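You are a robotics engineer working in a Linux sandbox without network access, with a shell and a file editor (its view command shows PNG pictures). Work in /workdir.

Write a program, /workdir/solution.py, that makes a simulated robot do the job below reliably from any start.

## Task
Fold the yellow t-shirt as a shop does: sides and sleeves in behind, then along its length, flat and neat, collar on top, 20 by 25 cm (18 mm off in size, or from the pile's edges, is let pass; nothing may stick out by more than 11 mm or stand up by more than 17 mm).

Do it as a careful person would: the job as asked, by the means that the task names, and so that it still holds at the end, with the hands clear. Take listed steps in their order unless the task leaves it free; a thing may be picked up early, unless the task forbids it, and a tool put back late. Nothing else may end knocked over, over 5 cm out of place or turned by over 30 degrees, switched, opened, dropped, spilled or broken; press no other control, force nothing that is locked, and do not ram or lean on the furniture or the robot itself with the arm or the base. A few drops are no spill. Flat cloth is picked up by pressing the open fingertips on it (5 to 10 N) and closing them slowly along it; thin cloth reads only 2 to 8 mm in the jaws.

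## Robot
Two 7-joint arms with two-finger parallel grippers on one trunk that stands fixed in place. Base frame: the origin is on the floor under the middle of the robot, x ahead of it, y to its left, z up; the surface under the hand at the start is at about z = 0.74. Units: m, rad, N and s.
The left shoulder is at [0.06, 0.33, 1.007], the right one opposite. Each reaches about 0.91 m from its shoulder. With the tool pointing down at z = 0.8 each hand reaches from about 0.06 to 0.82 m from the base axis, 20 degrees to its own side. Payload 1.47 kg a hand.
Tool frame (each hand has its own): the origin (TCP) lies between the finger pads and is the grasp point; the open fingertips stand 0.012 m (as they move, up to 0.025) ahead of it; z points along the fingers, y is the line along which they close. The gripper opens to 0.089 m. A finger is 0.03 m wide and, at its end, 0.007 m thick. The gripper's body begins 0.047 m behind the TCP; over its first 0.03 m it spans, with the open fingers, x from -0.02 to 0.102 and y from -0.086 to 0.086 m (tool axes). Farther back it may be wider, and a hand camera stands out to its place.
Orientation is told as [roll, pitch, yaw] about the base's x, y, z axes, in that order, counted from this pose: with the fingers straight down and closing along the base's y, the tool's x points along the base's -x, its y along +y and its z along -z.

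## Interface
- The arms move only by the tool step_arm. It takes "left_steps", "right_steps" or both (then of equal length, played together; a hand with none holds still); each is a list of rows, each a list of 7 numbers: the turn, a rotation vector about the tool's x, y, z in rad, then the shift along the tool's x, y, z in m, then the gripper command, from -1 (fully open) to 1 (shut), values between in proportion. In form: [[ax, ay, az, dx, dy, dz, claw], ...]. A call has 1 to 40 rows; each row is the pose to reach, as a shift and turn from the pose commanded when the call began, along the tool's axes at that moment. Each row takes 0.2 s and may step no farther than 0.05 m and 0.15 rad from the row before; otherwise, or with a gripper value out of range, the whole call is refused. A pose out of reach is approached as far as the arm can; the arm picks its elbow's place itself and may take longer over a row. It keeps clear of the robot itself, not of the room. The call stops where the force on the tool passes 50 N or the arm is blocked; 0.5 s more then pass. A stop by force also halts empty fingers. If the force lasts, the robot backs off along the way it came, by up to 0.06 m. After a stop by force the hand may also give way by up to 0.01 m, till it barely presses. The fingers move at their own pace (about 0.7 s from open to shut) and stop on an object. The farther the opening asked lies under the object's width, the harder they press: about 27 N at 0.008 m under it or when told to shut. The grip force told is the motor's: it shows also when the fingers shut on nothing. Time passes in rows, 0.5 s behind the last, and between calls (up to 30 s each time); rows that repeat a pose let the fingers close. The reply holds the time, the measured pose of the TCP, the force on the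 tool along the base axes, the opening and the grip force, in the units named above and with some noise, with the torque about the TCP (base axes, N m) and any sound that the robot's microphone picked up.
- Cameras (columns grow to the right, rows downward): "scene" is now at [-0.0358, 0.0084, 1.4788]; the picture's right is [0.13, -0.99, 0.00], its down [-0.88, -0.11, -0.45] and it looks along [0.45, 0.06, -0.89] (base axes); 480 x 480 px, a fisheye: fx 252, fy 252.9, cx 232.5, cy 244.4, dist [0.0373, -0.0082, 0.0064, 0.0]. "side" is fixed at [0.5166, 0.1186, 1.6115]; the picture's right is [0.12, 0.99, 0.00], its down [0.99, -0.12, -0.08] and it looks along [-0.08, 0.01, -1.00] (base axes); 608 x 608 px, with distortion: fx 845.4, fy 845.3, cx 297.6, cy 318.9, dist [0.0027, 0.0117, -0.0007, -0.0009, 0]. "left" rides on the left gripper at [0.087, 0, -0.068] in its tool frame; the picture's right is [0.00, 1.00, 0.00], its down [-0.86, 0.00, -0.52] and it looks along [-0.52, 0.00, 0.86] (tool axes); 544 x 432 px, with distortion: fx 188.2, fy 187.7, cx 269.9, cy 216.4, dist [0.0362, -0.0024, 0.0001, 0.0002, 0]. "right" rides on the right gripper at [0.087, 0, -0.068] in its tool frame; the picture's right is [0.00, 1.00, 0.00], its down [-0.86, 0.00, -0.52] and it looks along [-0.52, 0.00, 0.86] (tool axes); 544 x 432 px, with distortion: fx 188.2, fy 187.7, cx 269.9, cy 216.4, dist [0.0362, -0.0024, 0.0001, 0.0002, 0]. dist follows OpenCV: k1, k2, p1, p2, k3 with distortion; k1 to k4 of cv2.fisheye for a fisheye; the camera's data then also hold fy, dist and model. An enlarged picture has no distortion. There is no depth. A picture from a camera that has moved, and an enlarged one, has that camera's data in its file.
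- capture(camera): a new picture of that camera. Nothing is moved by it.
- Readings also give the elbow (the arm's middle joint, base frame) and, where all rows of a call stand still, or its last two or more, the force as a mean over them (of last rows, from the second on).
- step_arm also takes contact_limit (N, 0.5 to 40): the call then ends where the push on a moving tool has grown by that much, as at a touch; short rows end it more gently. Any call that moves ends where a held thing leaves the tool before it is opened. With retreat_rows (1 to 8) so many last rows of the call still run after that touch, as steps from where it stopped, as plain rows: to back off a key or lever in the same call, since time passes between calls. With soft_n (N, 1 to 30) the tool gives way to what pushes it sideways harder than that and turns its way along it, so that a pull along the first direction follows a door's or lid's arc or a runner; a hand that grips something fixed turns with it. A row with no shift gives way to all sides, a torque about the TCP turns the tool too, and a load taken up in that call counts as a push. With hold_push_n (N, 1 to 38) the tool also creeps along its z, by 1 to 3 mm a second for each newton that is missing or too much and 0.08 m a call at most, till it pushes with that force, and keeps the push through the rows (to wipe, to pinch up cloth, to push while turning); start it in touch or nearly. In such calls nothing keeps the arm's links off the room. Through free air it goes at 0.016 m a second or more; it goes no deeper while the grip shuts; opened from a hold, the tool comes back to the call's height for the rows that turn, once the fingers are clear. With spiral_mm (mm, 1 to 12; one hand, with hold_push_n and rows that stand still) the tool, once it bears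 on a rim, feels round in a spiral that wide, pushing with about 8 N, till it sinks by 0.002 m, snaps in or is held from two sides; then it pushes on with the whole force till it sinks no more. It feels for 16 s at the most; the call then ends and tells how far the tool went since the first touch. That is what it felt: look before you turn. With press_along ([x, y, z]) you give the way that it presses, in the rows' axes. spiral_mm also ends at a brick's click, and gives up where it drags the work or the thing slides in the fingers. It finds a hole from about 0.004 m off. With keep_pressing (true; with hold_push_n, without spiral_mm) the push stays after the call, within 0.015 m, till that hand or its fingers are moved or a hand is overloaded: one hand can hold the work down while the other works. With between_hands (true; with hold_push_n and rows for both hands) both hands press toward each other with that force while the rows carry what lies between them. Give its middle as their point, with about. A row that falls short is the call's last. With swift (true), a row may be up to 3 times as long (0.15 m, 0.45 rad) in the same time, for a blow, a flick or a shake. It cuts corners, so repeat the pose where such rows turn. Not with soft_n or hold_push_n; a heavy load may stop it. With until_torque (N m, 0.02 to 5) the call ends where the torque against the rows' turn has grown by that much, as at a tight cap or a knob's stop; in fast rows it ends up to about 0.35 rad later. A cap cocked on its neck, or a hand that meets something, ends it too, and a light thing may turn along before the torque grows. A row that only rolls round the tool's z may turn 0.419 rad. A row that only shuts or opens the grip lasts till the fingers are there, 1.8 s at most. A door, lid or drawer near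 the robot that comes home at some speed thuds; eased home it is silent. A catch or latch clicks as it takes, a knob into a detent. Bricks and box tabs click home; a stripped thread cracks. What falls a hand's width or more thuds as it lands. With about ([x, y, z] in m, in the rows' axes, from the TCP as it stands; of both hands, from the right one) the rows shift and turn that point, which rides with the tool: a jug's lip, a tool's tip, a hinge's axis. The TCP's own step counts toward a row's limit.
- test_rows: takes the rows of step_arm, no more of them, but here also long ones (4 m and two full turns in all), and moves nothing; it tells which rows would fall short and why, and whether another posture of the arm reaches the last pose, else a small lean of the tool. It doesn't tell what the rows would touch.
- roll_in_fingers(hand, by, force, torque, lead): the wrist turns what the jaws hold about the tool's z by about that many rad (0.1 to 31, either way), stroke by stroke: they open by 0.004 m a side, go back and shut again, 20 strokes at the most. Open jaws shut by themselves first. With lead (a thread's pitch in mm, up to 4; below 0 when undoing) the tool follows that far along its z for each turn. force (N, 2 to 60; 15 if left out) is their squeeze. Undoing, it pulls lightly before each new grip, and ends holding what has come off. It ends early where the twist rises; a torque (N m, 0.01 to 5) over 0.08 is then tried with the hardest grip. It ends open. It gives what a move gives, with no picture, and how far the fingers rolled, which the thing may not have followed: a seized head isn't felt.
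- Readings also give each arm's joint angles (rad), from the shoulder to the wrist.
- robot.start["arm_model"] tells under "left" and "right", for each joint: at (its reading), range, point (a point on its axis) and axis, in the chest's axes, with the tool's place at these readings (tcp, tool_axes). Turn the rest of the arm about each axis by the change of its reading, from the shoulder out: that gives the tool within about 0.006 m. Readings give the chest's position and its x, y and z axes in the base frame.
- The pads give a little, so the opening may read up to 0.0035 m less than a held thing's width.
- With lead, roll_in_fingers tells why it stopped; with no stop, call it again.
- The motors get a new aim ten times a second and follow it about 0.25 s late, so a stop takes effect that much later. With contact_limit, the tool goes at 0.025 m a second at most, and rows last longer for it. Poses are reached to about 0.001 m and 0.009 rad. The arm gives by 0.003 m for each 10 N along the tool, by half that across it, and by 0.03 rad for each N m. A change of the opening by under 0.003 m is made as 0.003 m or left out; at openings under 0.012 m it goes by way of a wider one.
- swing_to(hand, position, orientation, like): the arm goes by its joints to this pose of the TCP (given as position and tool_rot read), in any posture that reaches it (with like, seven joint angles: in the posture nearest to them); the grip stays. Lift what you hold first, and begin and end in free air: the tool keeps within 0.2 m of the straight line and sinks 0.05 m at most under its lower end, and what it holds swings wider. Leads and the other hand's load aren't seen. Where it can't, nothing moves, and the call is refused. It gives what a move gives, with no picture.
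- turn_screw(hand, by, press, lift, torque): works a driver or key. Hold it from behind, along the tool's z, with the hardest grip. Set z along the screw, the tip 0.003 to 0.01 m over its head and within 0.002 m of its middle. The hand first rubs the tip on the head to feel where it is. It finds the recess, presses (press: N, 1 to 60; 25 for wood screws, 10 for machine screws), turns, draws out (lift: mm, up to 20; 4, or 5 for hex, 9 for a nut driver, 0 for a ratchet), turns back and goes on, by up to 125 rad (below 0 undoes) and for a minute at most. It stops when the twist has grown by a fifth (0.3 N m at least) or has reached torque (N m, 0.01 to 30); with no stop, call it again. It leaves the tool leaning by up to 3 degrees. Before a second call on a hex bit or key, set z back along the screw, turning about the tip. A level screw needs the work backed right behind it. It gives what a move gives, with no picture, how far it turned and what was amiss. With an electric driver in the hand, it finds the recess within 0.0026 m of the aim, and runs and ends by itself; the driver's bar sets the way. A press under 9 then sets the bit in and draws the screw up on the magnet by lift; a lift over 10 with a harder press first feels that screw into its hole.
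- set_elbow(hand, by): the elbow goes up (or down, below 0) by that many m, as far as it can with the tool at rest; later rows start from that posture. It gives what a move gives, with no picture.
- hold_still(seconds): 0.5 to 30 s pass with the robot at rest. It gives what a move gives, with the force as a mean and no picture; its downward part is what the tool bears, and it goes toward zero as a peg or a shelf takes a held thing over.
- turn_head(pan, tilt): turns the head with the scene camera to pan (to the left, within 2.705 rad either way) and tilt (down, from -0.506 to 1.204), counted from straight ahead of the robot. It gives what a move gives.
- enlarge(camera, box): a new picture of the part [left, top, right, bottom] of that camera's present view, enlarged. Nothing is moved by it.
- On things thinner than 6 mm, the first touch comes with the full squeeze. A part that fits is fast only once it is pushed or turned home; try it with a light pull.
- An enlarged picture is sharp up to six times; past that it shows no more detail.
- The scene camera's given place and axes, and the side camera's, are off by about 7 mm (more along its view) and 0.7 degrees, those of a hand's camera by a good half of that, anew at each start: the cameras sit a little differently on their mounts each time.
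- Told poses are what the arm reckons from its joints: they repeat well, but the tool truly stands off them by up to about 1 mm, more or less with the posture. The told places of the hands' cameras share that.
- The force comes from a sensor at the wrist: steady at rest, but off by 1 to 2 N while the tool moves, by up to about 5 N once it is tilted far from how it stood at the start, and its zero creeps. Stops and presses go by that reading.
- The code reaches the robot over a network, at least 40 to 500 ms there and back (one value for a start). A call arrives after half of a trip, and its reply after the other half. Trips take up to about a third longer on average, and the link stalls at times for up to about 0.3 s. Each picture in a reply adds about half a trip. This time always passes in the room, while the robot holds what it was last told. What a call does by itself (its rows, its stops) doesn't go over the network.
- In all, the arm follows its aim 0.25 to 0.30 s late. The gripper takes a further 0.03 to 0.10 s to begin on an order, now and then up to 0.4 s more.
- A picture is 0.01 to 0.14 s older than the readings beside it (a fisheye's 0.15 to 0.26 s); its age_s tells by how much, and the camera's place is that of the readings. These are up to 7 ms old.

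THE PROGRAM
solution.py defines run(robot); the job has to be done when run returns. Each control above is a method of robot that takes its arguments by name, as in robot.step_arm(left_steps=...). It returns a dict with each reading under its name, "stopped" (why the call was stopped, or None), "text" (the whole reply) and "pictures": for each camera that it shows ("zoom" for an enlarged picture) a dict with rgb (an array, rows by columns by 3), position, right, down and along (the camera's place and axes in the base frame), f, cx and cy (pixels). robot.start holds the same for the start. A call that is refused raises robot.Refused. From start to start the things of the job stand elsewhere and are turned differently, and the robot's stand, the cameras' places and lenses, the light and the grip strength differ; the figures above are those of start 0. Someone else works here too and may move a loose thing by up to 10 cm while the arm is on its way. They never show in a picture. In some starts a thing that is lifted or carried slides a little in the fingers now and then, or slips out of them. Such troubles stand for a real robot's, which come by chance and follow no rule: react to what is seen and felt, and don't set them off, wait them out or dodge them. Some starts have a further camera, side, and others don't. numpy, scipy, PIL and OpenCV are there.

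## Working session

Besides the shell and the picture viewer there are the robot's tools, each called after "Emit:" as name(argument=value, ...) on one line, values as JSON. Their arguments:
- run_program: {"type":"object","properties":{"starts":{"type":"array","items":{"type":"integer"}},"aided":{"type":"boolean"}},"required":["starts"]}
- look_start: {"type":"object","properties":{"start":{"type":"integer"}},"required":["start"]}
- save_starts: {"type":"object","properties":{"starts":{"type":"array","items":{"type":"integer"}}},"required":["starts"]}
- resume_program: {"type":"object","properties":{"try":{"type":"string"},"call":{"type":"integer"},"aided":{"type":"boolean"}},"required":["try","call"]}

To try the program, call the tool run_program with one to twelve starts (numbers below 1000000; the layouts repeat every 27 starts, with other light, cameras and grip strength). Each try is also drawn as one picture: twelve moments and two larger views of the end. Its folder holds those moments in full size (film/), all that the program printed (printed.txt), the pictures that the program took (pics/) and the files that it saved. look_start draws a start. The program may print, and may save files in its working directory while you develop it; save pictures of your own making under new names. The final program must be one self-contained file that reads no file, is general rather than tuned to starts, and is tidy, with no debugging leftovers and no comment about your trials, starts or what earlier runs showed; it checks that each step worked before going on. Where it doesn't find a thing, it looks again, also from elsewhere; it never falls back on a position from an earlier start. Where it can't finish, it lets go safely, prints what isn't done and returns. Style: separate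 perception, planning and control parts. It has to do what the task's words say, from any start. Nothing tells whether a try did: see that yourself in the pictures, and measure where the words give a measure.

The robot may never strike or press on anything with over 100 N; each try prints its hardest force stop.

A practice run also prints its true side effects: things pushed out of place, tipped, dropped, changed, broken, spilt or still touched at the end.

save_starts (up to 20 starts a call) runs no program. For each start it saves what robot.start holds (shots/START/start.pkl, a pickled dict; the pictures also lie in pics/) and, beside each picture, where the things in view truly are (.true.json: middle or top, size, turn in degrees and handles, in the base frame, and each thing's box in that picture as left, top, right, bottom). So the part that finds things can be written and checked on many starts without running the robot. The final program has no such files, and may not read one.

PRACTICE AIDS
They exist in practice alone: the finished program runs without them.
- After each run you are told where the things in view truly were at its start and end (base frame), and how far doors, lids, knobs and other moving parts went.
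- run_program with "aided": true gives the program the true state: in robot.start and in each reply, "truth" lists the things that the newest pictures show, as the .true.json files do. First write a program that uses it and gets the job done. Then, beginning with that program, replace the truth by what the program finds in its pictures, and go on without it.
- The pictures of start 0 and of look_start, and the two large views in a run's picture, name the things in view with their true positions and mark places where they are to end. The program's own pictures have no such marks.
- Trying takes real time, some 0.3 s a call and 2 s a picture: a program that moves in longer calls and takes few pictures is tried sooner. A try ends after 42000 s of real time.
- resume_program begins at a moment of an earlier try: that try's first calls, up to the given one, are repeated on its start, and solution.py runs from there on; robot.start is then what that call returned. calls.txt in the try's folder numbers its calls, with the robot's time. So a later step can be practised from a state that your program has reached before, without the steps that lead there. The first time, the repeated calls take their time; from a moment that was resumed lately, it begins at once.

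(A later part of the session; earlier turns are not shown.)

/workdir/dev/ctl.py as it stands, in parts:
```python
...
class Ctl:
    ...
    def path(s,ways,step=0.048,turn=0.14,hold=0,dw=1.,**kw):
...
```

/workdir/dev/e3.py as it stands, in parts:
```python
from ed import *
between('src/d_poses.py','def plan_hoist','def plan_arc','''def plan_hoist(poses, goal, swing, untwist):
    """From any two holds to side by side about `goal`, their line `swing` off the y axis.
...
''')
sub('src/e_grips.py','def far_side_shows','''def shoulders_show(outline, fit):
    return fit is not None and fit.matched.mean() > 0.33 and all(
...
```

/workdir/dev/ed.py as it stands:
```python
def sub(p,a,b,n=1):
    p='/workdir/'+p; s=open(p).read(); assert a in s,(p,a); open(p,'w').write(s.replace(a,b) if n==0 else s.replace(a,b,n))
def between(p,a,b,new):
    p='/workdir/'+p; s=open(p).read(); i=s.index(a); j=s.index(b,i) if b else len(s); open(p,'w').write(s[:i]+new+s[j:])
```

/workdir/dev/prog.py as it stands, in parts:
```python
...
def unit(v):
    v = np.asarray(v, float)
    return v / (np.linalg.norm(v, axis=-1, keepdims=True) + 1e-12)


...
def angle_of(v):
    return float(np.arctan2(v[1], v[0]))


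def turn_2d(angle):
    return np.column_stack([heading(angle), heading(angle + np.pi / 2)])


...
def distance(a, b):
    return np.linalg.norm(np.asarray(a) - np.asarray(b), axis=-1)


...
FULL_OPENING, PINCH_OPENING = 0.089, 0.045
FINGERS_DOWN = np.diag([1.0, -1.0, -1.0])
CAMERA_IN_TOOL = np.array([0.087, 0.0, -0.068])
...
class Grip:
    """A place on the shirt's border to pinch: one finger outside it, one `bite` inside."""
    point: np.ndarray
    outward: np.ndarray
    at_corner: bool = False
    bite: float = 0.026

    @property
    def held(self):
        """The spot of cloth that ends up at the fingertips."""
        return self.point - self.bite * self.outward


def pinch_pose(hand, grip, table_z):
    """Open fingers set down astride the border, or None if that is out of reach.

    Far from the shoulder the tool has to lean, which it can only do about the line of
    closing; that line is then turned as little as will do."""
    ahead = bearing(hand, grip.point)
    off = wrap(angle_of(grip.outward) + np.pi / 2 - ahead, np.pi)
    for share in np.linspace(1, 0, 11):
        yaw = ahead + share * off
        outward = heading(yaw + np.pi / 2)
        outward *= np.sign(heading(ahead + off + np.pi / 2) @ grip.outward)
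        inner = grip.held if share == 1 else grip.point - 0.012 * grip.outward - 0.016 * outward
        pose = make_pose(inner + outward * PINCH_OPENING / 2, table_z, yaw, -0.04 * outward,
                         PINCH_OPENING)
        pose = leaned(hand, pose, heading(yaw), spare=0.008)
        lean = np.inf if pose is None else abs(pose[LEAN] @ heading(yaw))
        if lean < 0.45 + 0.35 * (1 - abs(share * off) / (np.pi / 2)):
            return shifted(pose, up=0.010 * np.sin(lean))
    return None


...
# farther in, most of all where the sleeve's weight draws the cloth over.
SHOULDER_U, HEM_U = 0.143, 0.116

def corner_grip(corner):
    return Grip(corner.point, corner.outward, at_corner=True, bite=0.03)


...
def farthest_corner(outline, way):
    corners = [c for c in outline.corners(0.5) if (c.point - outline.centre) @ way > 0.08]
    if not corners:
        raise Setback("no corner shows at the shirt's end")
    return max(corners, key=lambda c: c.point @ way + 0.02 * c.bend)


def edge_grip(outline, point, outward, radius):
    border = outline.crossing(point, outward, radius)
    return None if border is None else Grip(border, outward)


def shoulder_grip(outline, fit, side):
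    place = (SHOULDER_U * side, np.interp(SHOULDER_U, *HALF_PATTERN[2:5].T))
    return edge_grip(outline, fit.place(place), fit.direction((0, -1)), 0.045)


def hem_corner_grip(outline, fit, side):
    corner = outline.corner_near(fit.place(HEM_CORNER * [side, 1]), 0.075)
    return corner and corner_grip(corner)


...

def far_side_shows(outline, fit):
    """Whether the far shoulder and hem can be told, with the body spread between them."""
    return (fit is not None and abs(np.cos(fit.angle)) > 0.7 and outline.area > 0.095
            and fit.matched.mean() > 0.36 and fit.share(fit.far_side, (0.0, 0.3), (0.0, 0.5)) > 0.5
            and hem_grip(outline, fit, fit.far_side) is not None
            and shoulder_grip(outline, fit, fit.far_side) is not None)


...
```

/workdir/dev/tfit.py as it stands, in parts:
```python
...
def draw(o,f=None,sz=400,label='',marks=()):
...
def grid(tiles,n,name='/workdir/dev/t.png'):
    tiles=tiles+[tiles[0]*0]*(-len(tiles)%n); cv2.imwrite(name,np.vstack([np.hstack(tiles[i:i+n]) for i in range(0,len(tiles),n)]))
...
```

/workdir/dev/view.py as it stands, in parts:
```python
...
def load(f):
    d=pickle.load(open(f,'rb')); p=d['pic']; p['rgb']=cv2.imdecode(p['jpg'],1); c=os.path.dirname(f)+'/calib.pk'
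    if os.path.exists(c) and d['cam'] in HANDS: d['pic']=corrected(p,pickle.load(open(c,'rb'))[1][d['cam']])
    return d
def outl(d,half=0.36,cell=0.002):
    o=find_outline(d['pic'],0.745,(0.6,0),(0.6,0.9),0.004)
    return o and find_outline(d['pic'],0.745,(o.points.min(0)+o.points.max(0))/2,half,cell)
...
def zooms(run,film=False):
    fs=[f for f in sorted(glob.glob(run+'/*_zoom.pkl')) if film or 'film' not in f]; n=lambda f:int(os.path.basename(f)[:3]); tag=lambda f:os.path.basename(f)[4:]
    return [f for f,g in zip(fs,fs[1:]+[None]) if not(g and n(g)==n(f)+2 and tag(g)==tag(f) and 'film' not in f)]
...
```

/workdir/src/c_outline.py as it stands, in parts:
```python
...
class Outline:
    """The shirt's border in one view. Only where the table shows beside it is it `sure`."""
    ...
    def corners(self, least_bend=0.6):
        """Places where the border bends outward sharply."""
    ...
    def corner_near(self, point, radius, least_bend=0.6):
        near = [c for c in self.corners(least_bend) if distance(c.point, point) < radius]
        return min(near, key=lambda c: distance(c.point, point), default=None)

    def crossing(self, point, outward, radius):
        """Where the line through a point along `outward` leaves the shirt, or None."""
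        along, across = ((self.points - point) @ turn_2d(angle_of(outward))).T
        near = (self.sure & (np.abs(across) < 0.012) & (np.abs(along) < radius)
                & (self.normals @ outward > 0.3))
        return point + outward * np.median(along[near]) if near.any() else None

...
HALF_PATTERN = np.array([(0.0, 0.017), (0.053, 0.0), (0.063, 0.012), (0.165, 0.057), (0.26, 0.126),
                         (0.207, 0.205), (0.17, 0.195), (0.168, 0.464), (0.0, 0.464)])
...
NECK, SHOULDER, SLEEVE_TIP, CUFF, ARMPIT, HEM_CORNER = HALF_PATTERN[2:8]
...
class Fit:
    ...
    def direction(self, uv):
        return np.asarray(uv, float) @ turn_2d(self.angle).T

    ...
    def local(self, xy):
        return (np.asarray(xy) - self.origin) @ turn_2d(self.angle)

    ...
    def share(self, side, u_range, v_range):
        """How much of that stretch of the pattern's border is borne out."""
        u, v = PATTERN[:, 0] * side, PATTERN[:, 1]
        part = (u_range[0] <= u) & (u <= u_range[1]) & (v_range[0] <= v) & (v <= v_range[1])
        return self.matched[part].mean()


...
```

```bash
cd /workdir; cat src/a_head.py src/c_outline.py src/f_control.py
```

```text
"""Fold a t-shirt as a shop does, with two arms and the cameras on the head and hands.

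The heap is opened by hanging it from its corners. Taken by a shoulder and a hem
corner, the shirt is laid face down, which also folds one side in. The other side is
folded over it, and last the collar end over the hem end.

Parts: perception (pictures to outlines), planning (outlines to poses), control (poses
to robot calls) and the job itself. Units are m, rad and N, in the robot's base frame.
"""
from dataclasses import dataclass

import cv2
import numpy as np
from scipy.ndimage import gaussian_filter1d, maximum_filter1d
from scipy.optimize import least_squares
from scipy.spatial import cKDTree
from scipy.spatial.transform import Rotation

HANDS = ("left", "right")
SIDE = {"left": 1, "right": -1}
OTHER = {"left": "right", "right": "left"}
NOMINAL_TABLE_Z = 0.74
FOLDED_WIDTH, FOLDED_LENGTH = 0.20, 0.25
SIZE_TOLERANCE, STICK_OUT_TOLERANCE = 0.018, 0.011


class Setback(Exception):
    """A step did not work; the shirt has to be looked at afresh."""


def unit(v):
    v = np.asarray(v, float)
    return v / (np.linalg.norm(v, axis=-1, keepdims=True) + 1e-12)


def heading(angle):
    return np.array([np.cos(angle), np.sin(angle)])


def angle_of(v):
    return float(np.arctan2(v[1], v[0]))


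def turn_2d(angle):
    return np.column_stack([heading(angle), heading(angle + np.pi / 2)])


def wrap(angle, period=2 * np.pi):
    return (angle + period / 2) % period - period / 2


def distance(a, b):
    return np.linalg.norm(np.asarray(a) - np.asarray(b), axis=-1)


def resample(polygon, spacing):
    """Evenly spaced points of a closed polygon, counter-clockwise, with outward normals."""
    polygon = np.asarray(polygon, float)
    if cv2.contourArea(polygon.astype(np.float32), True) < 0:
        polygon = polygon[::-1]
    closed = np.vstack([polygon, polygon[:1]])
    run = np.r_[0, np.cumsum(distance(closed[1:], closed[:-1]))]
    marks = np.linspace(0, run[-1], max(8, int(run[-1] / spacing)), endpoint=False)
    points = np.column_stack([np.interp(marks, run, axis) for axis in closed.T])
    tangents = unit(gaussian_filter1d(points, 0.006 / spacing, axis=0, order=1, mode="wrap"))
    return points, tangents[:, ::-1] * [1, -1]


@dataclass
class Corner:
    point: np.ndarray
    outward: np.ndarray
    bend: float


class Outline:
    """The shirt's border in one view. Only where the table shows beside it is it `sure`."""
    SPACING = 0.004

    def __init__(self, view, mask):
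        contours, _ = cv2.findContours(mask.astype(np.uint8), cv2.RETR_EXTERNAL,
                                       cv2.CHAIN_APPROX_NONE)
        border = max(contours, key=len)
        self.view = view
        self.mask = cv2.fillPoly(np.zeros(mask.shape, np.uint8), [border], 1) > 0
        self.filling = view.place(np.argwhere(self.mask))
        self.area = len(self.filling) * view.cell ** 2
        self.centre = self.filling.mean(0)
        self.points, self.normals = resample(view.place(border[:, 0, ::-1]), self.SPACING)
        self.sure = np.any([view.sample(view.mat, self.points + gap * self.normals)
                            for gap in (0.005, 0.009, 0.014)], axis=0)

    def corners(self, least_bend=0.6):
        """Places where the border bends outward sharply."""
        before = unit(self.points - np.roll(self.points, 7, 0))
        after = unit(np.roll(self.points, -7, 0) - self.points)
        bend = np.arctan2(before[:, 0] * after[:, 1] - before[:, 1] * after[:, 0],
                          (before * after).sum(1))
        peaks = (bend == maximum_filter1d(bend, 13, mode="wrap")) & (bend > least_bend)
        clear = ~maximum_filter1d(~self.sure, 5, mode="wrap")
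        return [Corner(self.points[i], unit(before[i] - after[i]), bend[i])
                for i in np.flatnonzero(peaks & clear)]

    def corner_near(self, point, radius, least_bend=0.6):
        near = [c for c in self.corners(least_bend) if distance(c.point, point) < radius]
        return min(near, key=lambda c: distance(c.point, point), default=None)

    def crossing(self, point, outward, radius):
        """Where the line through a point along `outward` leaves the shirt, or None."""
        along, across = ((self.points - point) @ turn_2d(angle_of(outward))).T
        near = (self.sure & (np.abs(across) < 0.012) & (np.abs(along) < radius)
                & (self.normals @ outward > 0.3))
        return point + outward * np.median(along[near]) if near.any() else None

    def shows_print(self, place):
        """Whether the cloth round a place bears the red print of the shirt's front."""
        inner = morph(self.mask, cv2.MORPH_ERODE, 9)
        cells = np.argwhere(inner)
        redness = self.view.redness[inner][distance(self.view.place(cells), place) < 0.075]
        return len(redness) > 0 and np.sum(redness > np.median(redness) + 0.03) * self.view.cell ** 2 > 3e-4


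def find_outline(picture, z, centre, half_size, cell=0.002):
    view = TopView(picture, z, centre, half_size, cell)
    mask = largest_part(morph(morph(view.yellow, cv2.MORPH_OPEN, 3), cv2.MORPH_CLOSE, 3))
    return Outline(view, mask) if mask.sum() * cell ** 2 > 0.001 else None


# The shirt's pattern: u across from its middle, v along from the top of the collar.
HALF_PATTERN = np.array([(0.0, 0.017), (0.053, 0.0), (0.063, 0.012), (0.165, 0.057), (0.26, 0.126),
                         (0.207, 0.205), (0.17, 0.195), (0.168, 0.464), (0.0, 0.464)])
PRINT_MIDDLE = (0.0, 0.16)
NECK, SHOULDER, SLEEVE_TIP, CUFF, ARMPIT, HEM_CORNER = HALF_PATTERN[2:8]
PATTERN, PATTERN_NORMALS = resample(np.vstack([HALF_PATTERN, HALF_PATTERN[-2:0:-1] * [-1, 1]]), 0.008)


@dataclass
class Fit:
    """The pattern laid over an outline, and which of its points the outline bears out."""
    angle: float
    origin: np.ndarray
    matched: np.ndarray

    def direction(self, uv):
        return np.asarray(uv, float) @ turn_2d(self.angle).T

    def place(self, uv):
        return self.origin + self.direction(uv)

    def local(self, xy):
        return (np.asarray(xy) - self.origin) @ turn_2d(self.angle)

    @property
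    def far_side(self):
        """The sign of u on the side away from the robot."""
        return 1 if np.cos(self.angle) > 0 else -1

    def share(self, side, u_range, v_range):
        """How much of that stretch of the pattern's border is borne out."""
        u, v = PATTERN[:, 0] * side, PATTERN[:, 1]
        part = (u_range[0] <= u) & (u <= u_range[1]) & (v_range[0] <= v) & (v <= v_range[1])
        return self.matched[part].mean()


def refine_fit(points, normals, angle, origin):
    """Pull the pattern onto border points that are near and face the same way."""
    tree = cKDTree(np.hstack([points, 0.022 * normals]))
    for radius in (0.03, 0.025, 0.02, 0.02, 0.016, 0.016, 0.016):
        turn = turn_2d(angle)
        placed, facing = origin + PATTERN @ turn.T, PATTERN_NORMALS @ turn.T
        gap, nearest = tree.query(np.hstack([placed, 0.022 * facing]))
        matched = gap < radius
        arm, normal = placed[matched] - origin, facing[matched]
        slopes = np.column_stack([normal, arm[:, 0] * normal[:, 1] - arm[:, 1] * normal[:, 0]])
        misses = ((points[nearest[matched]] - placed[matched]) * normal).sum(1)
        step = np.linalg.solve(slopes.T @ slopes + np.diag([0.5, 0.5, 0.02]), slopes.T @ misses)
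        origin, angle = origin + step[:2], angle + step[2]
    return Fit(wrap(angle), origin, matched)


def fit_pattern(outline, along=None):
    """The best placing of the pattern on a shirt that lies at least partly flat, or None.

    `along` is the rough direction from collar to hem, where that is known."""
    points, normals = outline.points[outline.sure], outline.normals[outline.sure]
    if len(points) < 30:
        return None
    guesses = []
    middle, spread = (0.0, np.pi) if along is None else (angle_of(along) - np.pi / 2, 0.45)
    for angle in middle + np.arange(-spread, spread, 0.1):
        turn = turn_2d(angle)
        i, j = np.nonzero(PATTERN_NORMALS @ turn.T @ normals[::2].T > 0.96)
        origins = points[::2][j] - PATTERN[i] @ turn.T - outline.centre
        votes, xs, ys = np.histogram2d(*origins.T, bins=80, range=[(-0.6, 0.6)] * 2)
        votes = cv2.GaussianBlur(votes, (3, 3), 0.7)
        row, column = np.unravel_index(np.argmax(votes), votes.shape)
        guesses.append((votes.max(), angle, outline.centre + [xs[row], ys[column]] + 0.0075))
    guesses.sort(key=lambda guess: -guess[0])
    fits = [refine_fit(points, normals, angle, origin) for _, angle, origin in guesses[:14]]
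    return max(fits, key=lambda fit: fit.matched.sum())


@dataclass
class Box:
    """A rectangle about a folded shirt; `along` points from the collar's end to the other."""
    centre: np.ndarray
    along: np.ndarray
    width: float
    length: float
    stick_out: float

    @property
    def across(self):
        """Square to `along`, away from the robot."""
        across = self.along[::-1] * [1, -1]
        return across if across[0] > 0 else -across


def fit_box(outline, rough_along):
    """The rectangle that the long sides of a folded shirt run along."""
    angle = angle_of(rough_along)
    for _ in range(3):
        local = (outline.points - outline.centre) @ turn_2d(angle)
        facing = outline.normals @ heading(angle + np.pi / 2)
        sides = [local[side * facing > 0.85] for side in (-1, 1)]
        if min(map(len, sides)) < 10:
            return None
        angle += np.mean([np.polyfit(*side.T, 1)[0] for side in sides])
    low, high = (np.median(side[:, 1]) for side in sides)
    first, last = np.percentile(local[:, 0], [1, 99])
    centre = outline.centre + turn_2d(angle) @ [(first + last) / 2, (low + high) / 2]
    stick_out = max(local[:, 1].max() - high, low - local[:, 1].min())
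    return Box(centre, heading(angle), high - low, last - first, stick_out)


# ======================================================================================
# Control
# ======================================================================================

class Arms:
    """Plays routes of poses through step_arm and keeps track of what was commanded."""
    READY_JOINTS = (-0.2, -0.3, 0.0, 2.0, 0.0, 1.4, 0.0)
    REPORTED_AXES = np.diag([-1.0, 1.0, -1.0])
    STIFFNESS = 1500.0

    def __init__(self, robot):
        self.robot = robot
        self.reading = robot.start
        self.pose = {hand: self.measured_pose(hand, 0.0, FULL_OPENING) for hand in HANDS}

    def force(self, hand):
        return np.array(self.reading[hand + "_force"], float)

    def holds_cloth(self, hand):
        return self.pose[hand][OPENING] == 0 and self.reading[hand + "_grip_width"] > 0.0007

    def measured_pose(self, hand, near_yaw, opening):
        axes = Rotation.from_euler("xyz", self.reading[hand + "_tool_rot"]).as_matrix() @ self.REPORTED_AXES
        fingers = axes[:, 2]
        lean = unit(fingers[:2]) * np.arccos(np.clip(-fingers[2], -1, 1))
        upright = Rotation.from_rotvec([-lean[1], lean[0], 0.0]).apply(axes[:, 0])
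        tips = self.reading[hand + "_position"] + fingers * tips_ahead(opening)
        return make_pose(tips, tips[2], near_yaw + wrap(angle_of(upright) - near_yaw), lean, opening)

    def swing_home(self, hand):
        """To the parking pose, in a posture that leaves every joint room to move."""
        pose = park_pose(hand)
        turn = Rotation.from_matrix(tool_axes(pose) @ self.REPORTED_AXES).as_euler("xyz")
        self.reading = self.robot.swing_to(hand=hand, position=tcp_of(pose).tolist(),
                                           orientation=turn.tolist(), like=list(self.READY_JOINTS))
        self.pose[hand] = self.measured_pose(hand, 0.0, self.pose[hand][OPENING])

    def rows(self, hand, poses):
        origin, axes = tcp_of(self.pose[hand]), tool_axes(self.pose[hand])
        return [[*Rotation.from_matrix(axes.T @ tool_axes(pose)).as_rotvec().tolist(),
                 *((tcp_of(pose) - origin) @ axes).tolist(),
                 float(np.clip(1 - 2 * pose[OPENING] / FULL_OPENING, -1, 1))] for pose in poses]

    def subdivide(self, routes, step, finger_step):
        """Row by row poses that take the hands through their waypoints together."""
        poses = {hand: [self.pose[hand]] for hand in routes}
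        for leg in range(max(map(len, routes.values()))):
            ends = {hand: (poses[hand][-1], reachable(hand, route[min(leg, len(route) - 1)], 0.0))
                    for hand, route in routes.items()}
            need = max(max(distance(a[:3], b[:3]) / step, distance(tcp_of(a), tcp_of(b)) / 0.046,
                           distance(a[3:6], b[3:6]) / 0.135, abs(a[OPENING] - b[OPENING]) / finger_step)
                       for a, b in ends.values())
            for hand, (a, b) in ends.items():
                poses[hand] += list(np.linspace(a, b, max(1, int(np.ceil(need - 1e-6))) + 1)[1:])
        return {hand: rows[1:] for hand, rows in poses.items()}

    def move(self, routes, step=0.046, finger_step=1.0, contact_limit=None):
        """Returns whether the move ended at a touch; any other stop is a Setback."""
        poses = self.subdivide(routes, step, finger_step)
        options = {} if contact_limit is None else {"contact_limit": contact_limit}
        for first in range(0, len(next(iter(poses.values()))), 40):
            batch = {hand: rows[first:first + 40] for hand, rows in poses.items()}
            self.reading = self.robot.step_arm(
                **{hand + "_steps": self.rows(hand, rows) for hand, rows in batch.items()}, **options)
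            stopped = self.reading["stopped"]
            for hand, rows in batch.items():
                aim = rows[-1]
                actual = self.measured_pose(hand, aim[YAW], aim[OPENING])
                if distance(actual[:3], aim[:3]) > 0.02 or distance(actual[3:6], aim[3:6]) > 0.1:
                    stopped = stopped or "an arm fell short of its pose"
                self.pose[hand] = aim
            if stopped:
                for hand in batch:
                    self.pose[hand] = self.measured_pose(hand, *self.pose[hand][[YAW, OPENING]])
                if contact_limit is None:
                    raise Setback(str(stopped))
                return True
        return False

    def feel_table(self, hand, xy):
        """The height at which the fingertips meet the table, or None."""
        over = make_pose(xy, NOMINAL_TABLE_Z + 0.03, opening=PINCH_OPENING)
        self.move({hand: [shifted(over, up=0.06), over]})
        touched = self.move({hand: [shifted(over, up=-0.06)]}, step=0.003, contact_limit=4.0)
        height = self.pose[hand][2]
        self.move({hand: [shifted(over, up=0.06), park_pose(hand)]})
        return height if touched else None

    def pinch(self, pinches, lines):
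        """Presses the open fingertips down and shuts them toward the inner finger."""
        free = {hand: self.force(hand)[2] for hand in pinches}
        self.move({hand: [shifted(pose, up=0.012), shifted(pose, up=0.004), shifted(pose, up=-0.002)]
                   for hand, pose in pinches.items()})
        routes = {}
        for hand in pinches:
            push = self.force(hand)[2] - free[hand]
            ease = np.clip((push - np.clip(push, 5.0, 10.0)) / self.STIFFNESS, -0.003, 0.01)
            pressed = shifted(self.pose[hand], up=ease)
            shut = shifted(pressed, -lines[hand] * PINCH_OPENING / 2, 0.001, opening=0.0)
            routes[hand] = [pressed, shut, shut]
        self.move(routes, finger_step=0.012)
        self.check_holds(pinches)

    def check_holds(self, hands):
        for hand in hands:
            if not self.holds_cloth(hand):
                raise Setback(f"the {hand} hand holds no cloth")

    def release(self, wipes, opening=0.04):
        """Opens the hands, slides each by its wipe to smooth the held bit down, and lifts."""
        routes = {}
        for hand, wipe in wipes.items():
            opened = shifted(self.pose[hand], 0.6 * wipe, 0.002, opening)
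            wiped = shifted(opened, 0.4 * wipe, 0.003)
            routes[hand] = [opened, wiped, reachable(hand, shifted(wiped, up=0.10))]
        self.move(routes, finger_step=0.014)

    def park(self, hands=HANDS):
        routes = {hand: [park_pose(hand)] for hand in hands
                  if distance(self.pose[hand], park_pose(hand)) > 0.02}
        if routes:
            self.move(routes)
        for hand in hands:
            if np.abs(np.subtract(self.reading[hand + "_joint angles"], self.READY_JOINTS)).max() > 1.3:
                self.swing_home(hand)


class Eyes:
    """Takes pictures and turns them into outlines."""

    def __init__(self, robot):
        self.robot = robot
        self.mounts = {}

    def picture(self, camera):
        picture = self.robot.capture(camera=camera)["pictures"][camera]
        return corrected(picture, self.mounts.get(camera, np.zeros(6)))

    def enlarged(self, camera, box):
        picture = self.robot.enlarge(camera=camera, box=list(box))["pictures"]["zoom"]
        return corrected(picture, self.mounts.get(camera, np.zeros(6)))

    def from_head(self, table):
        centre = ((table.near + table.far) / 2, 0.0)
        return find_outline(self.picture("scene"), table.z + 0.01, centre, (0.5, 0.9), cell=0.003)

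    def from_above(self, hand, centre, z):
        return find_outline(self.enlarged(hand, (95, 10, 445, 288)), z, centre, 0.42)

    def close_up(self, hand, centre, z):
        return find_outline(self.picture(hand), z, centre, 0.11, cell=0.001)
```

```bash
cd /workdir; cat solution.py dev/wrap.py dev/ed.py dev/view.py dev/dec.py dev/mm.sh; ls dev runs
```

```text
import sys,os
sys.path.insert(0,'/workdir/dev')
import wrap
def run(robot):
    k=int(os.getcwd().split('start')[-1])
    wrap.run(robot,dict(BY_SHOULDERS=k%3!=2,ONE_HAND=k%2==1,LENGTH_ARC=(0.11,0.17)[k//2%2],SIDE_ARC=(0.55,0.8)[k//4%2]),limit=265)
"""development wrapper: logs every call, picture and step of prog.Folder to files; prints little."""
import sys,os,time,pickle,traceback,contextlib,functools,numpy as np,cv2
import prog as P
class Done(BaseException): pass
class Proxy:
    def __init__(s,robot,limit,wall):
        s.robot=robot; s.start=robot.start; s.Refused=robot.Refused; s.n=0; s.r=robot.start; s.limit=limit; s.t0=time.time(); s.wall=wall; s.tag='start'; s.f=open('log.txt','w',buffering=1); s.trace=[]
    def truth(s): return (s.r.get('truth') or [None])[0]
    def log(s,*a): print(*a,file=s.f)
    def __getattr__(s,name):
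        def call(**k):
            if s.r['t']>s.limit or time.time()-s.t0>s.wall: raise Done()
            r=getattr(s.robot,name)(**k); s.n+=1; s.r=dict(s.r,**{a:b for a,b in r.items() if a!='pictures'})
            for cam,p in (r.get('pictures') or {}).items():
                q=dict(p); q['jpg']=cv2.imencode('.jpg',q.pop('rgb'),[cv2.IMWRITE_JPEG_QUALITY,95])[1]
                pickle.dump(dict(pic=q,cam=k.get('camera'),truth=s.truth(),r=s.r),open(f'{s.n:03d}_{s.tag}_{cam}.pkl','wb'))
            if name not in('capture','enlarge'):
                f=lambda v,n=3:np.round(np.array(v,float),n).tolist()
                s.log(f"  [{s.n}] {name} t{r['t']} w{time.time()-s.t0:.0f}",*[f"|{h[0]} {f(r[h+'_position'])} F{f(r[h+'_force'],1)} o{r[h+'_grip_width']:.4f} q{f(r[h+'_joint angles'],1)}" for h in P.HANDS if h+'_steps' in k or k.get('hand')==h],r['stopped'] or '')
                extra=[l for l in r['text'].split('\n') if l and not l.startswith(('t:','left_','right_','chest','head','left joints','right joints'))]
                if extra: s.log('     TEXT',extra)
            return r
        return call
STEPS='prepare survey take trail_out hang_and_lay open_out lay_by_side lay_by_shoulders fold_second_side fold_length let_go touch_up'.split()
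def run(robot,variant={},limit=330,wall=3.2*3600,truth_face=False,film=True):
    px=Proxy(robot,limit,wall); story=[]
    class F(P.Folder): pass
    for k,v in variant.items(): setattr(F,k,v) if hasattr(F,k) else setattr(P,k,v)
    def logged(name):
        f=getattr(P.Folder,name)
        def g(self,*a,**k):
            old=px.tag; px.tag=name; t=px.truth(); px.log(name,'t',px.r['t'],*([t['own_corners'],t['neck'],'top',t['top_z'],'open',t['lies_open']] if t else []))
            if name=='take': px.log('   grips',{h:g and (g.point.round(3).tolist(),g.outward.round(2).tolist()) for h,g in a[0].items()})
            if name not in('survey','take','trail_out','hang_and_lay'): story.append(('first' if a[0] else 'flip') if name=='lay_by_side' else name.replace('fold_','').replace('lay_by_','')); story[-1]+=f"@{px.r['t']:.0f}"*('@' not in story[-1])
            try: return f(self,*a,**k)
            finally:
                px.tag=old
                if name=='prepare': px.log('table',self.table,{h:m.round(4).tolist() for h,m in self.eyes.mounts.items()}); pickle.dump((self.table,self.eyes.mounts),open('calib.pk','wb'))
        return g
    for n in STEPS:
        if hasattr(P.Folder,n): setattr(F,n,logged(n))
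    def carry(self,*a,**k):
        P.Folder.carry(self,*a,**k)
        if film and k.get('step',1)>0.01 and len(next(iter(a[0].values())))>1: old=px.tag; px.tag+='_film'; px.enlarge(camera='scene',box=[115,60,365,310]); px.tag=old
    F.carry=carry
    px.log(variant); F(px) if 0 else None
    with contextlib.redirect_stdout(px.f):
        try: F(px).run()
        except Done: story.append('LIMIT')
        except Exception: traceback.print_exc(file=px.f); story.append('CRASH '+traceback.format_exc()[-200:])
    try:
        px.limit=px.wall=1e9; px.tag='end_film'; t=px.truth(); p=px.capture(camera='scene')['pictures']['scene']
        u,v=P.project(p,t['centre']); px.enlarge(camera='scene',box=[int(u-55),int(v-55),int(u+55),int(v+55)])
    except Exception: pass
    px.log('END',px.r['t'],px.truth()); px.log(*story)
    print(*story[1:],'end',px.r['t'],*[l.strip() for l in open('log.txt') if l.startswith(('folded','Not done'))])
def sub(p,a,b,n=1):
    p='/workdir/'+p; s=open(p).read(); assert a in s,(p,a); open(p,'w').write(s.replace(a,b) if n==0 else s.replace(a,b,n))
def between(p,a,b,new):
    p='/workdir/'+p; s=open(p).read(); i=s.index(a); j=s.index(b,i) if b else len(s); open(p,'w').write(s[:i]+new+s[j:])
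import sys,glob,pickle,os,re; sys.path.insert(0,'/workdir/dev')
from tfit import *
def load(f):
    d=pickle.load(open(f,'rb')); p=d['pic']; p['rgb']=cv2.imdecode(p['jpg'],1); c=os.path.dirname(f)+'/calib.pk'
    if os.path.exists(c) and d['cam'] in HANDS: d['pic']=corrected(p,pickle.load(open(c,'rb'))[1][d['cam']])
    return d
def outl(d,half=0.36,cell=0.002):
    o=find_outline(d['pic'],0.745,(0.6,0),(0.6,0.9),0.004)
    return o and find_outline(d['pic'],0.745,(o.points.min(0)+o.points.max(0))/2,half,cell)
def tile(f,sz,half=0.33,fit=True):
    d=load(f); t=d['truth']; label=f.split('start')[-1][:-9]; p=d['pic']
    if 'film' in f or not f.endswith('zoom.pkl'):
        k=sz/max(p['rgb'].shape); im=cv2.resize(p['rgb'][:,:,::-1],None,fx=k,fy=k,interpolation=cv2.INTER_AREA); out=np.zeros((sz,sz,3),np.uint8); out[:im.shape[0],:im.shape[1]]=im[:sz,:sz]; cv2.putText(out,label,(3,14),0,0.45,(0,255,0),1); return out
    o=outl(d,half,min(0.002,2*half/sz))
    if o is None: return np.zeros((sz,sz,3),np.uint8)
    return draw(o,fit_pattern(o) if fit else None,sz,label,t['own_corners']+[t['neck']] if t else [])
def zooms(run,film=False):
    fs=[f for f in sorted(glob.glob(run+'/*_zoom.pkl')) if film or 'film' not in f]; n=lambda f:int(os.path.basename(f)[:3]); tag=lambda f:os.path.basename(f)[4:]
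    return [f for f,g in zip(fs,fs[1:]+[None]) if not(g and n(g)==n(f)+2 and tag(g)==tag(f) and 'film' not in f)]
if __name__=='__main__':
    # view.py SIZE COLS RUN STARTS [regex] [half] [nofit]
    sz=int(sys.argv[1]); n=int(sys.argv[2]); tiles=[]; rx=sys.argv[5] if len(sys.argv)>5 else ''; half=float(sys.argv[6]) if len(sys.argv)>6 else 0.33
    for k in sys.argv[4].split(','):
        run=(sys.argv[3] if '/' in sys.argv[3] else '/workdir/runs/'+sys.argv[3])+'_start'+k
        row=[tile(f,sz,half,len(sys.argv)<8) for f in zooms(run,'film' in rx) if re.search(rx,os.path.basename(f))]; tiles+=row
    grid(tiles,n)
from view import *
import tfit
def tile2(f,sz):
    d=load(f); o=outl(d); ft=fit_pattern(o); t=d['truth']; lab=f.split('start')[-1][:-9].replace('_survey','')
    gs=[]
    if far_side_shows(o,ft):
        up=o.shows_print(ft.place(PRINT_MIDDLE)); nf=near_fold(o,ft); sg=sleeve_grip(o,ft)
        lab+=f" up{int(up)} fold{int(nf is not None)} slv{int(sg is not None)}"
        gs=[shoulder_grip(o,ft,ft.far_side),hem_grip(o,ft,ft.far_side),sg]
    else: lab+=' no side'
    return draw(o,ft,sz,lab,[g.point for g in gs if g]+[g.held for g in gs if g])
if __name__=='__main__':
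    fs=[]
    for a in sys.argv[3:]:
        run,ns=a.split(':'); run=run if '/' in run else '/workdir/runs/'+run
        fs+=[f for f in zooms(run) if re.match(ns,os.path.basename(f))]
    grid([tile2(f,int(sys.argv[1])) for f in fs],int(sys.argv[2]))
#!/bin/bash
# run the mock on the given starts, two at a time
printf '%s\n' "$@" | xargs -P2 -I{} sh -c 'python /workdir/dev/tmock.py {} None "${VAR:-dict()}" | grep -v "^$" | cut -c1-170 | grep -v "^near" | head -${N:-4} | sed "s/^/{}: /"'
dev:
__pycache__
build.py
ctl.py
dec.py
e1.py
e2.py
e3.py
e4.py
ed.py
flat.py
geo.py
hang.py
m_scene.png
m_side.png
mm.sh
mock.py
mont0.py
pat.py
prog.py
red.py
red2.py
seq.py
sheet.py
stub.py
t.png
tfit.py
tmock.py
view.py
wave2
widths.py
wrap.py

runs:
003_start0
004_start0
004_start1
004_start10
004_start11
004_start15
004_start18
004_start2
004_start4
004_start5
004_start7
004_start8
004_start9
005_start0
005_start1
005_start10
005_start11
005_start2
005_start3
005_start4
005_start5
005_start6
005_start7
005_start8
005_start9
006_start12
006_start13
006_start14
006_start15
006_start16
006_start17
006_start18
006_start19
006_start20
006_start21
006_start22
006_start23
```

```bash
cd /workdir/dev; python view.py 400 4 006 12,13,14,15,16,17,18,19,20,21,22,23 '^0[34]._trail_out' 0.36 nofit; cat tfit.py | head -40
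```

```text
import sys,glob,pickle,time; sys.path.insert(0,'/workdir/dev')
from prog import *
def draw(o,f=None,sz=400,label='',marks=()):
    v=o.view; im=v.rgb[::-1,::-1,::-1].copy(); k=sz/max(im.shape[:2]); im=cv2.resize(im,None,fx=k,fy=k,interpolation=cv2.INTER_AREA if k<1 else cv2.INTER_CUBIC)
    def px(p):
        c=(np.asarray(p)[:2]-v.origin)/v.cell; return (int(round((v.rgb.shape[1]-0.5-c[1])*k)),int(round((v.rgb.shape[0]-0.5-c[0])*k)))
    for p,s in zip(o.points,o.sure):
        if not s: cv2.circle(im,px(p),1,(255,0,255),-1)
    for c in o.corners(): cv2.line(im,px(c.point),px(c.point+0.02*c.bend*c.outward),(255,255,255),1)
    if f:
        for p,m in zip(f.place(PATTERN),f.matched): cv2.circle(im,px(p),1,(0,255,0) if m else (0,0,255),-1)
    for m in marks: cv2.drawMarker(im,px(m),(0,0,0),cv2.MARKER_CROSS,9)
    cv2.putText(im,label,(3,14),0,0.45,(0,255,0),1); out=np.zeros((sz,sz,3),np.uint8); out[:im.shape[0],:im.shape[1]]=im[:sz,:sz]; return out
def grid(tiles,n,name='/workdir/dev/t.png'):
    tiles=tiles+[tiles[0]*0]*(-len(tiles)%n); cv2.imwrite(name,np.vstack([np.hstack(tiles[i:i+n]) for i in range(0,len(tiles),n)]))
if __name__=='__main__':
    tiles=[]
    for g in sorted(glob.glob('/workdir/runs/004*/*flatzleft.pkl')+glob.glob('/workdir/runs/004*/*flatzright.pkl')):
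        d=pickle.load(open(g,'rb')); t=time.time(); o=find_outline(d['pic'],0.745,d['truth']['centre'],0.36); f=fit_pattern(o); s=-f.far_side
        print(g[-32:],round(time.time()-t,2),round(o.area,3),f.matched.mean().round(2),[f.share(s,*r).round(2) for r in (((0.06,0.2),(0,0.1)),((0.15,0.3),(0.08,0.23)),((0.15,0.2),(0.23,0.44)),((0.05,0.2),(0.38,0.5)))])
        tiles.append(draw(o,f,460,g.split('start')[1][:-4],d['truth']['own_corners']+[d['truth']['neck']]))
    grid(tiles,4)
```

View /workdir/dev/t.png

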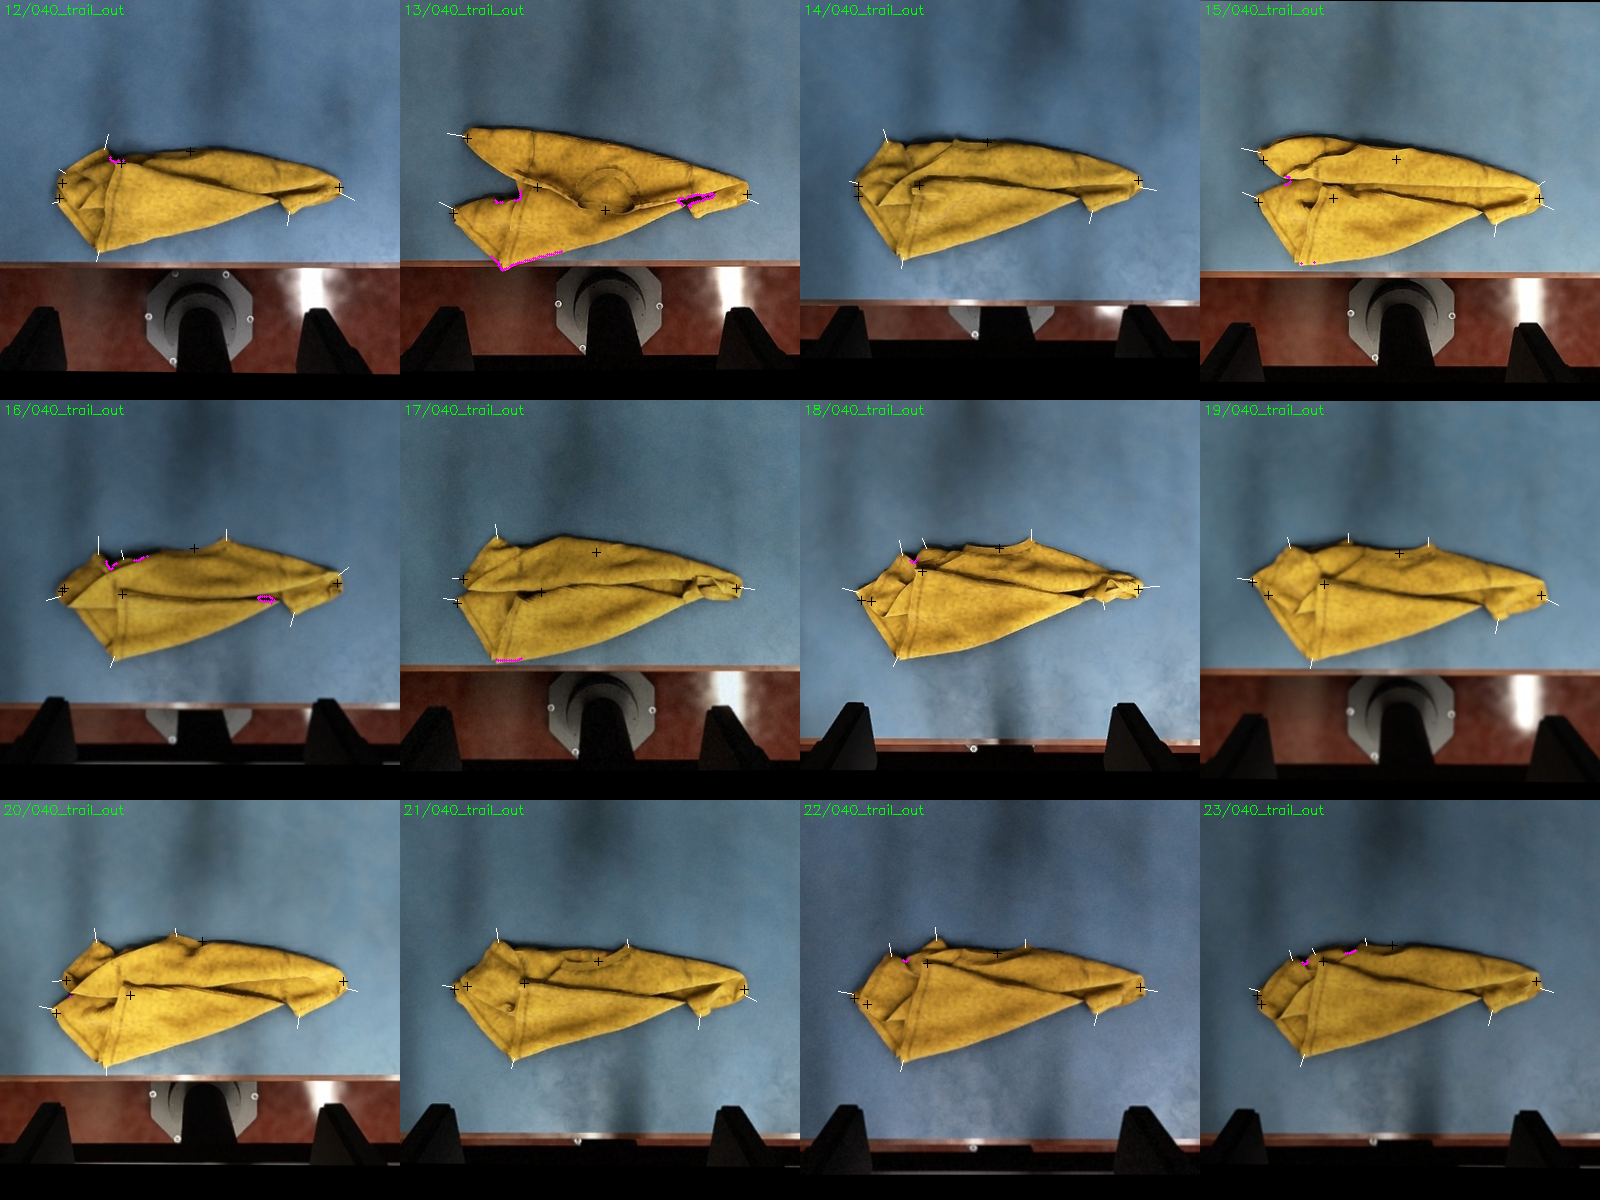

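```bash
cd /workdir/dev; cat > /tmp/e1.py <<'EOF'
import sys; sys.path.insert(0,'/workdir/dev')
from ed import *
G='src/e_grips.py'
sub(G,'SHOULDER_U, HEM_U = 0.143, 0.116','SHOULDER_U, HEM_U = 0.143, 0.122')
between(G,'def edge_grip','def shoulder_grip','''def trailing_grip(outline, tip, leading):
    """For a shirt drawn out by one corner, a grip on a single edge at its trailing end.

    Corners may lie on each other at the very tip, so where the end is wide the edge between
    its widest place and the tip is taken."""
    axes = turn_2d(angle_of(tip.point - leading.point))
    flanks = [(abs(across), corner) for corner in outline.corners()
              for along, across in [(corner.point - tip.point) @ axes]
              if -0.17 < along < -0.04 and abs(across) > 0.08]
    if not flanks:
        return corner_grip(tip)
    widest = max(flanks, key=lambda flank: flank[0])[1]
    ring = np.abs(distance(outline.points, widest.point) - 0.072) < Outline.SPACING
    place = np.argmax(np.where(ring, outline.points @ axes[:, 0], -np.inf))
    outward = unit(outline.points[place] - widest.point)[::-1] * [1, -1]
    return Grip(outline.points[place], outward * np.sign(outward @ outline.normals[place]))


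def edge_grip(outline, point, outward, radius, **options):
    border = outline.crossing(point, outward, radius)
    return None if border is None else Grip(border, outward, **options)


''')
between(G,'def hem_corner_grip','def far_side_shows','''def hem_corner(outline, fit, side):
    return outline.corner_near(fit.place(HEM_CORNER * [side, 1]), 0.075)


def hem_grip(outline, fit, side):
    """On the hem, measured in from its corner."""
    corner = hem_corner(outline, fit, side)
    inward = fit.direction((side * (HEM_U - HEM_CORNER[0]), 0.0))
    return corner and edge_grip(outline, corner.point + inward, fit.direction((0, 1)), 0.04,
                                least_thickness=TWO_LAYERS)


def side_grip(outline, fit):
    """On the far side's edge, next to the hem."""
    corner = hem_corner(outline, fit, fit.far_side)
    return corner and edge_grip(outline, corner.point - fit.direction((0, 0.026)),
                                fit.direction((fit.far_side, 0)), 0.03, bite=0.02)


def sleeve_grip(outline, fit):
    """On the far sleeve's upper edge, close to its tip; None unless the sleeve lies out."""
    flip = np.array([fit.far_side, 1])
    tip = outline.points[np.argmax(fit.local(outline.points) @ (unit([1.0, -0.2]) * flip))]
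    if distance(fit.local(tip), SLEEVE_TIP * flip) > 0.055 or abs(fit.local(tip)[0]) < 0.215:
        return None
    edge = unit(tip - fit.place(SHOULDER * flip))
    return edge_grip(outline, tip - 0.025 * edge, edge[::-1] * [1, -1] * fit.far_side, 0.03)


def shoulders_show(outline, fit):
    """Whether the collar and both shoulders lie flat and free."""
    return fit is not None and fit.matched.mean() > 0.36 and all(
        fit.share(side, (0.03, 0.19), (0.0, 0.09)) > 0.7
        and outline.corner_near(fit.place(COLLAR_CORNER * [side, 1]), 0.02, 0.45)
        and shoulder_grip(outline, fit, side) for side in (-1, 1))


''')
sub('src/c_outline.py','NECK, SHOULDER, SLEEVE_TIP, CUFF, ARMPIT, HEM_CORNER = HALF_PATTERN[2:8]','COLLAR_CORNER, SHOULDER, SLEEVE_TIP, HEM_CORNER = HALF_PATTERN[[1, 3, 4, 7]]')
sub(G,'SHOULDER_U, HEM_U = 0.143, 0.122\n','SHOULDER_U, HEM_U = 0.143, 0.122\nTWO_LAYERS = 0.003  # what the jaws read with both front and back of the shirt in them\n')
D='src/d_poses.py'
sub(D,'''    bite: float = 0.026
''','''    bite: float = 0.026
    least_thickness: float = 0.0
''')
sub(D,'yaw, -0.04 * outward,','yaw, -PINCH_TILT * outward,')
sub(D,'FINGERS_DOWN = ','PINCH_TILT = 0.09  # brings the outer finger down on the table while the inner one is on cloth\nFINGERS_DOWN = ')
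sub('src/a_head.py','from dataclasses import dataclass','from dataclasses import dataclass, replace')
EOF
python /tmp/e1.py; grep -n "NECK\|CUFF\|ARMPIT\|hem_corner_grip\|partner_grip" ../src/*.py *.py | grep -v "^prog.py" | cut -c1-140; python build.py
cat > t1.py <<'EOF'
from view import *
tiles=[]
for k in range(12,24):
    for f in zooms(f'/workdir/runs/006_start{k}'):
        if 'trail_out' in f:
            d=load(f); o=outl(d); way=np.array([0,1. if d['cam']=='left' else -1])
            try: tip,lead=(farthest_corner(o,s*way) for s in (1,-1))
            except Setback: continue
            g=trailing_grip(o,tip,lead); tiles.append(draw(o,None,300,f.split('start')[-1][:-9],[g.point,g.held]))
grid(tiles,5); print(len(tiles))
EOF
python t1.py
```

```text
../src/g_job.py:193:            grip = partner_grip(outline, fit, self.arms.pose[kept][:2])
../src/g_job.py:238:        grips = [sleeve_grip(outline, fit), hem_corner_grip(outline, fit, fit.far_side)]
e1.py:21:between('src/c_outline.py','HALF_PATTERN = ','NECK, SHOULDER','''HALF_PATTERN = np.array([(0.0, 0.017), (0.053, 0.0), (0.063, 0.012
e2.py:28:between('src/e_grips.py','def shoulder_grip','def partner_grip','''def shoulder_grip(outline, fit, side):
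e2.py:33:def hem_corner_grip(outline, fit, side):
e2.py:40:    corner = hem_corner_grip(outline, fit, side)
e2.py:124:            grip = partner_grip(outline, fit, self.arms.pose[kept][:2])
e3.py:73:            grip = partner_grip(outline, fit, self.arms.pose[kept][:2])
20
```

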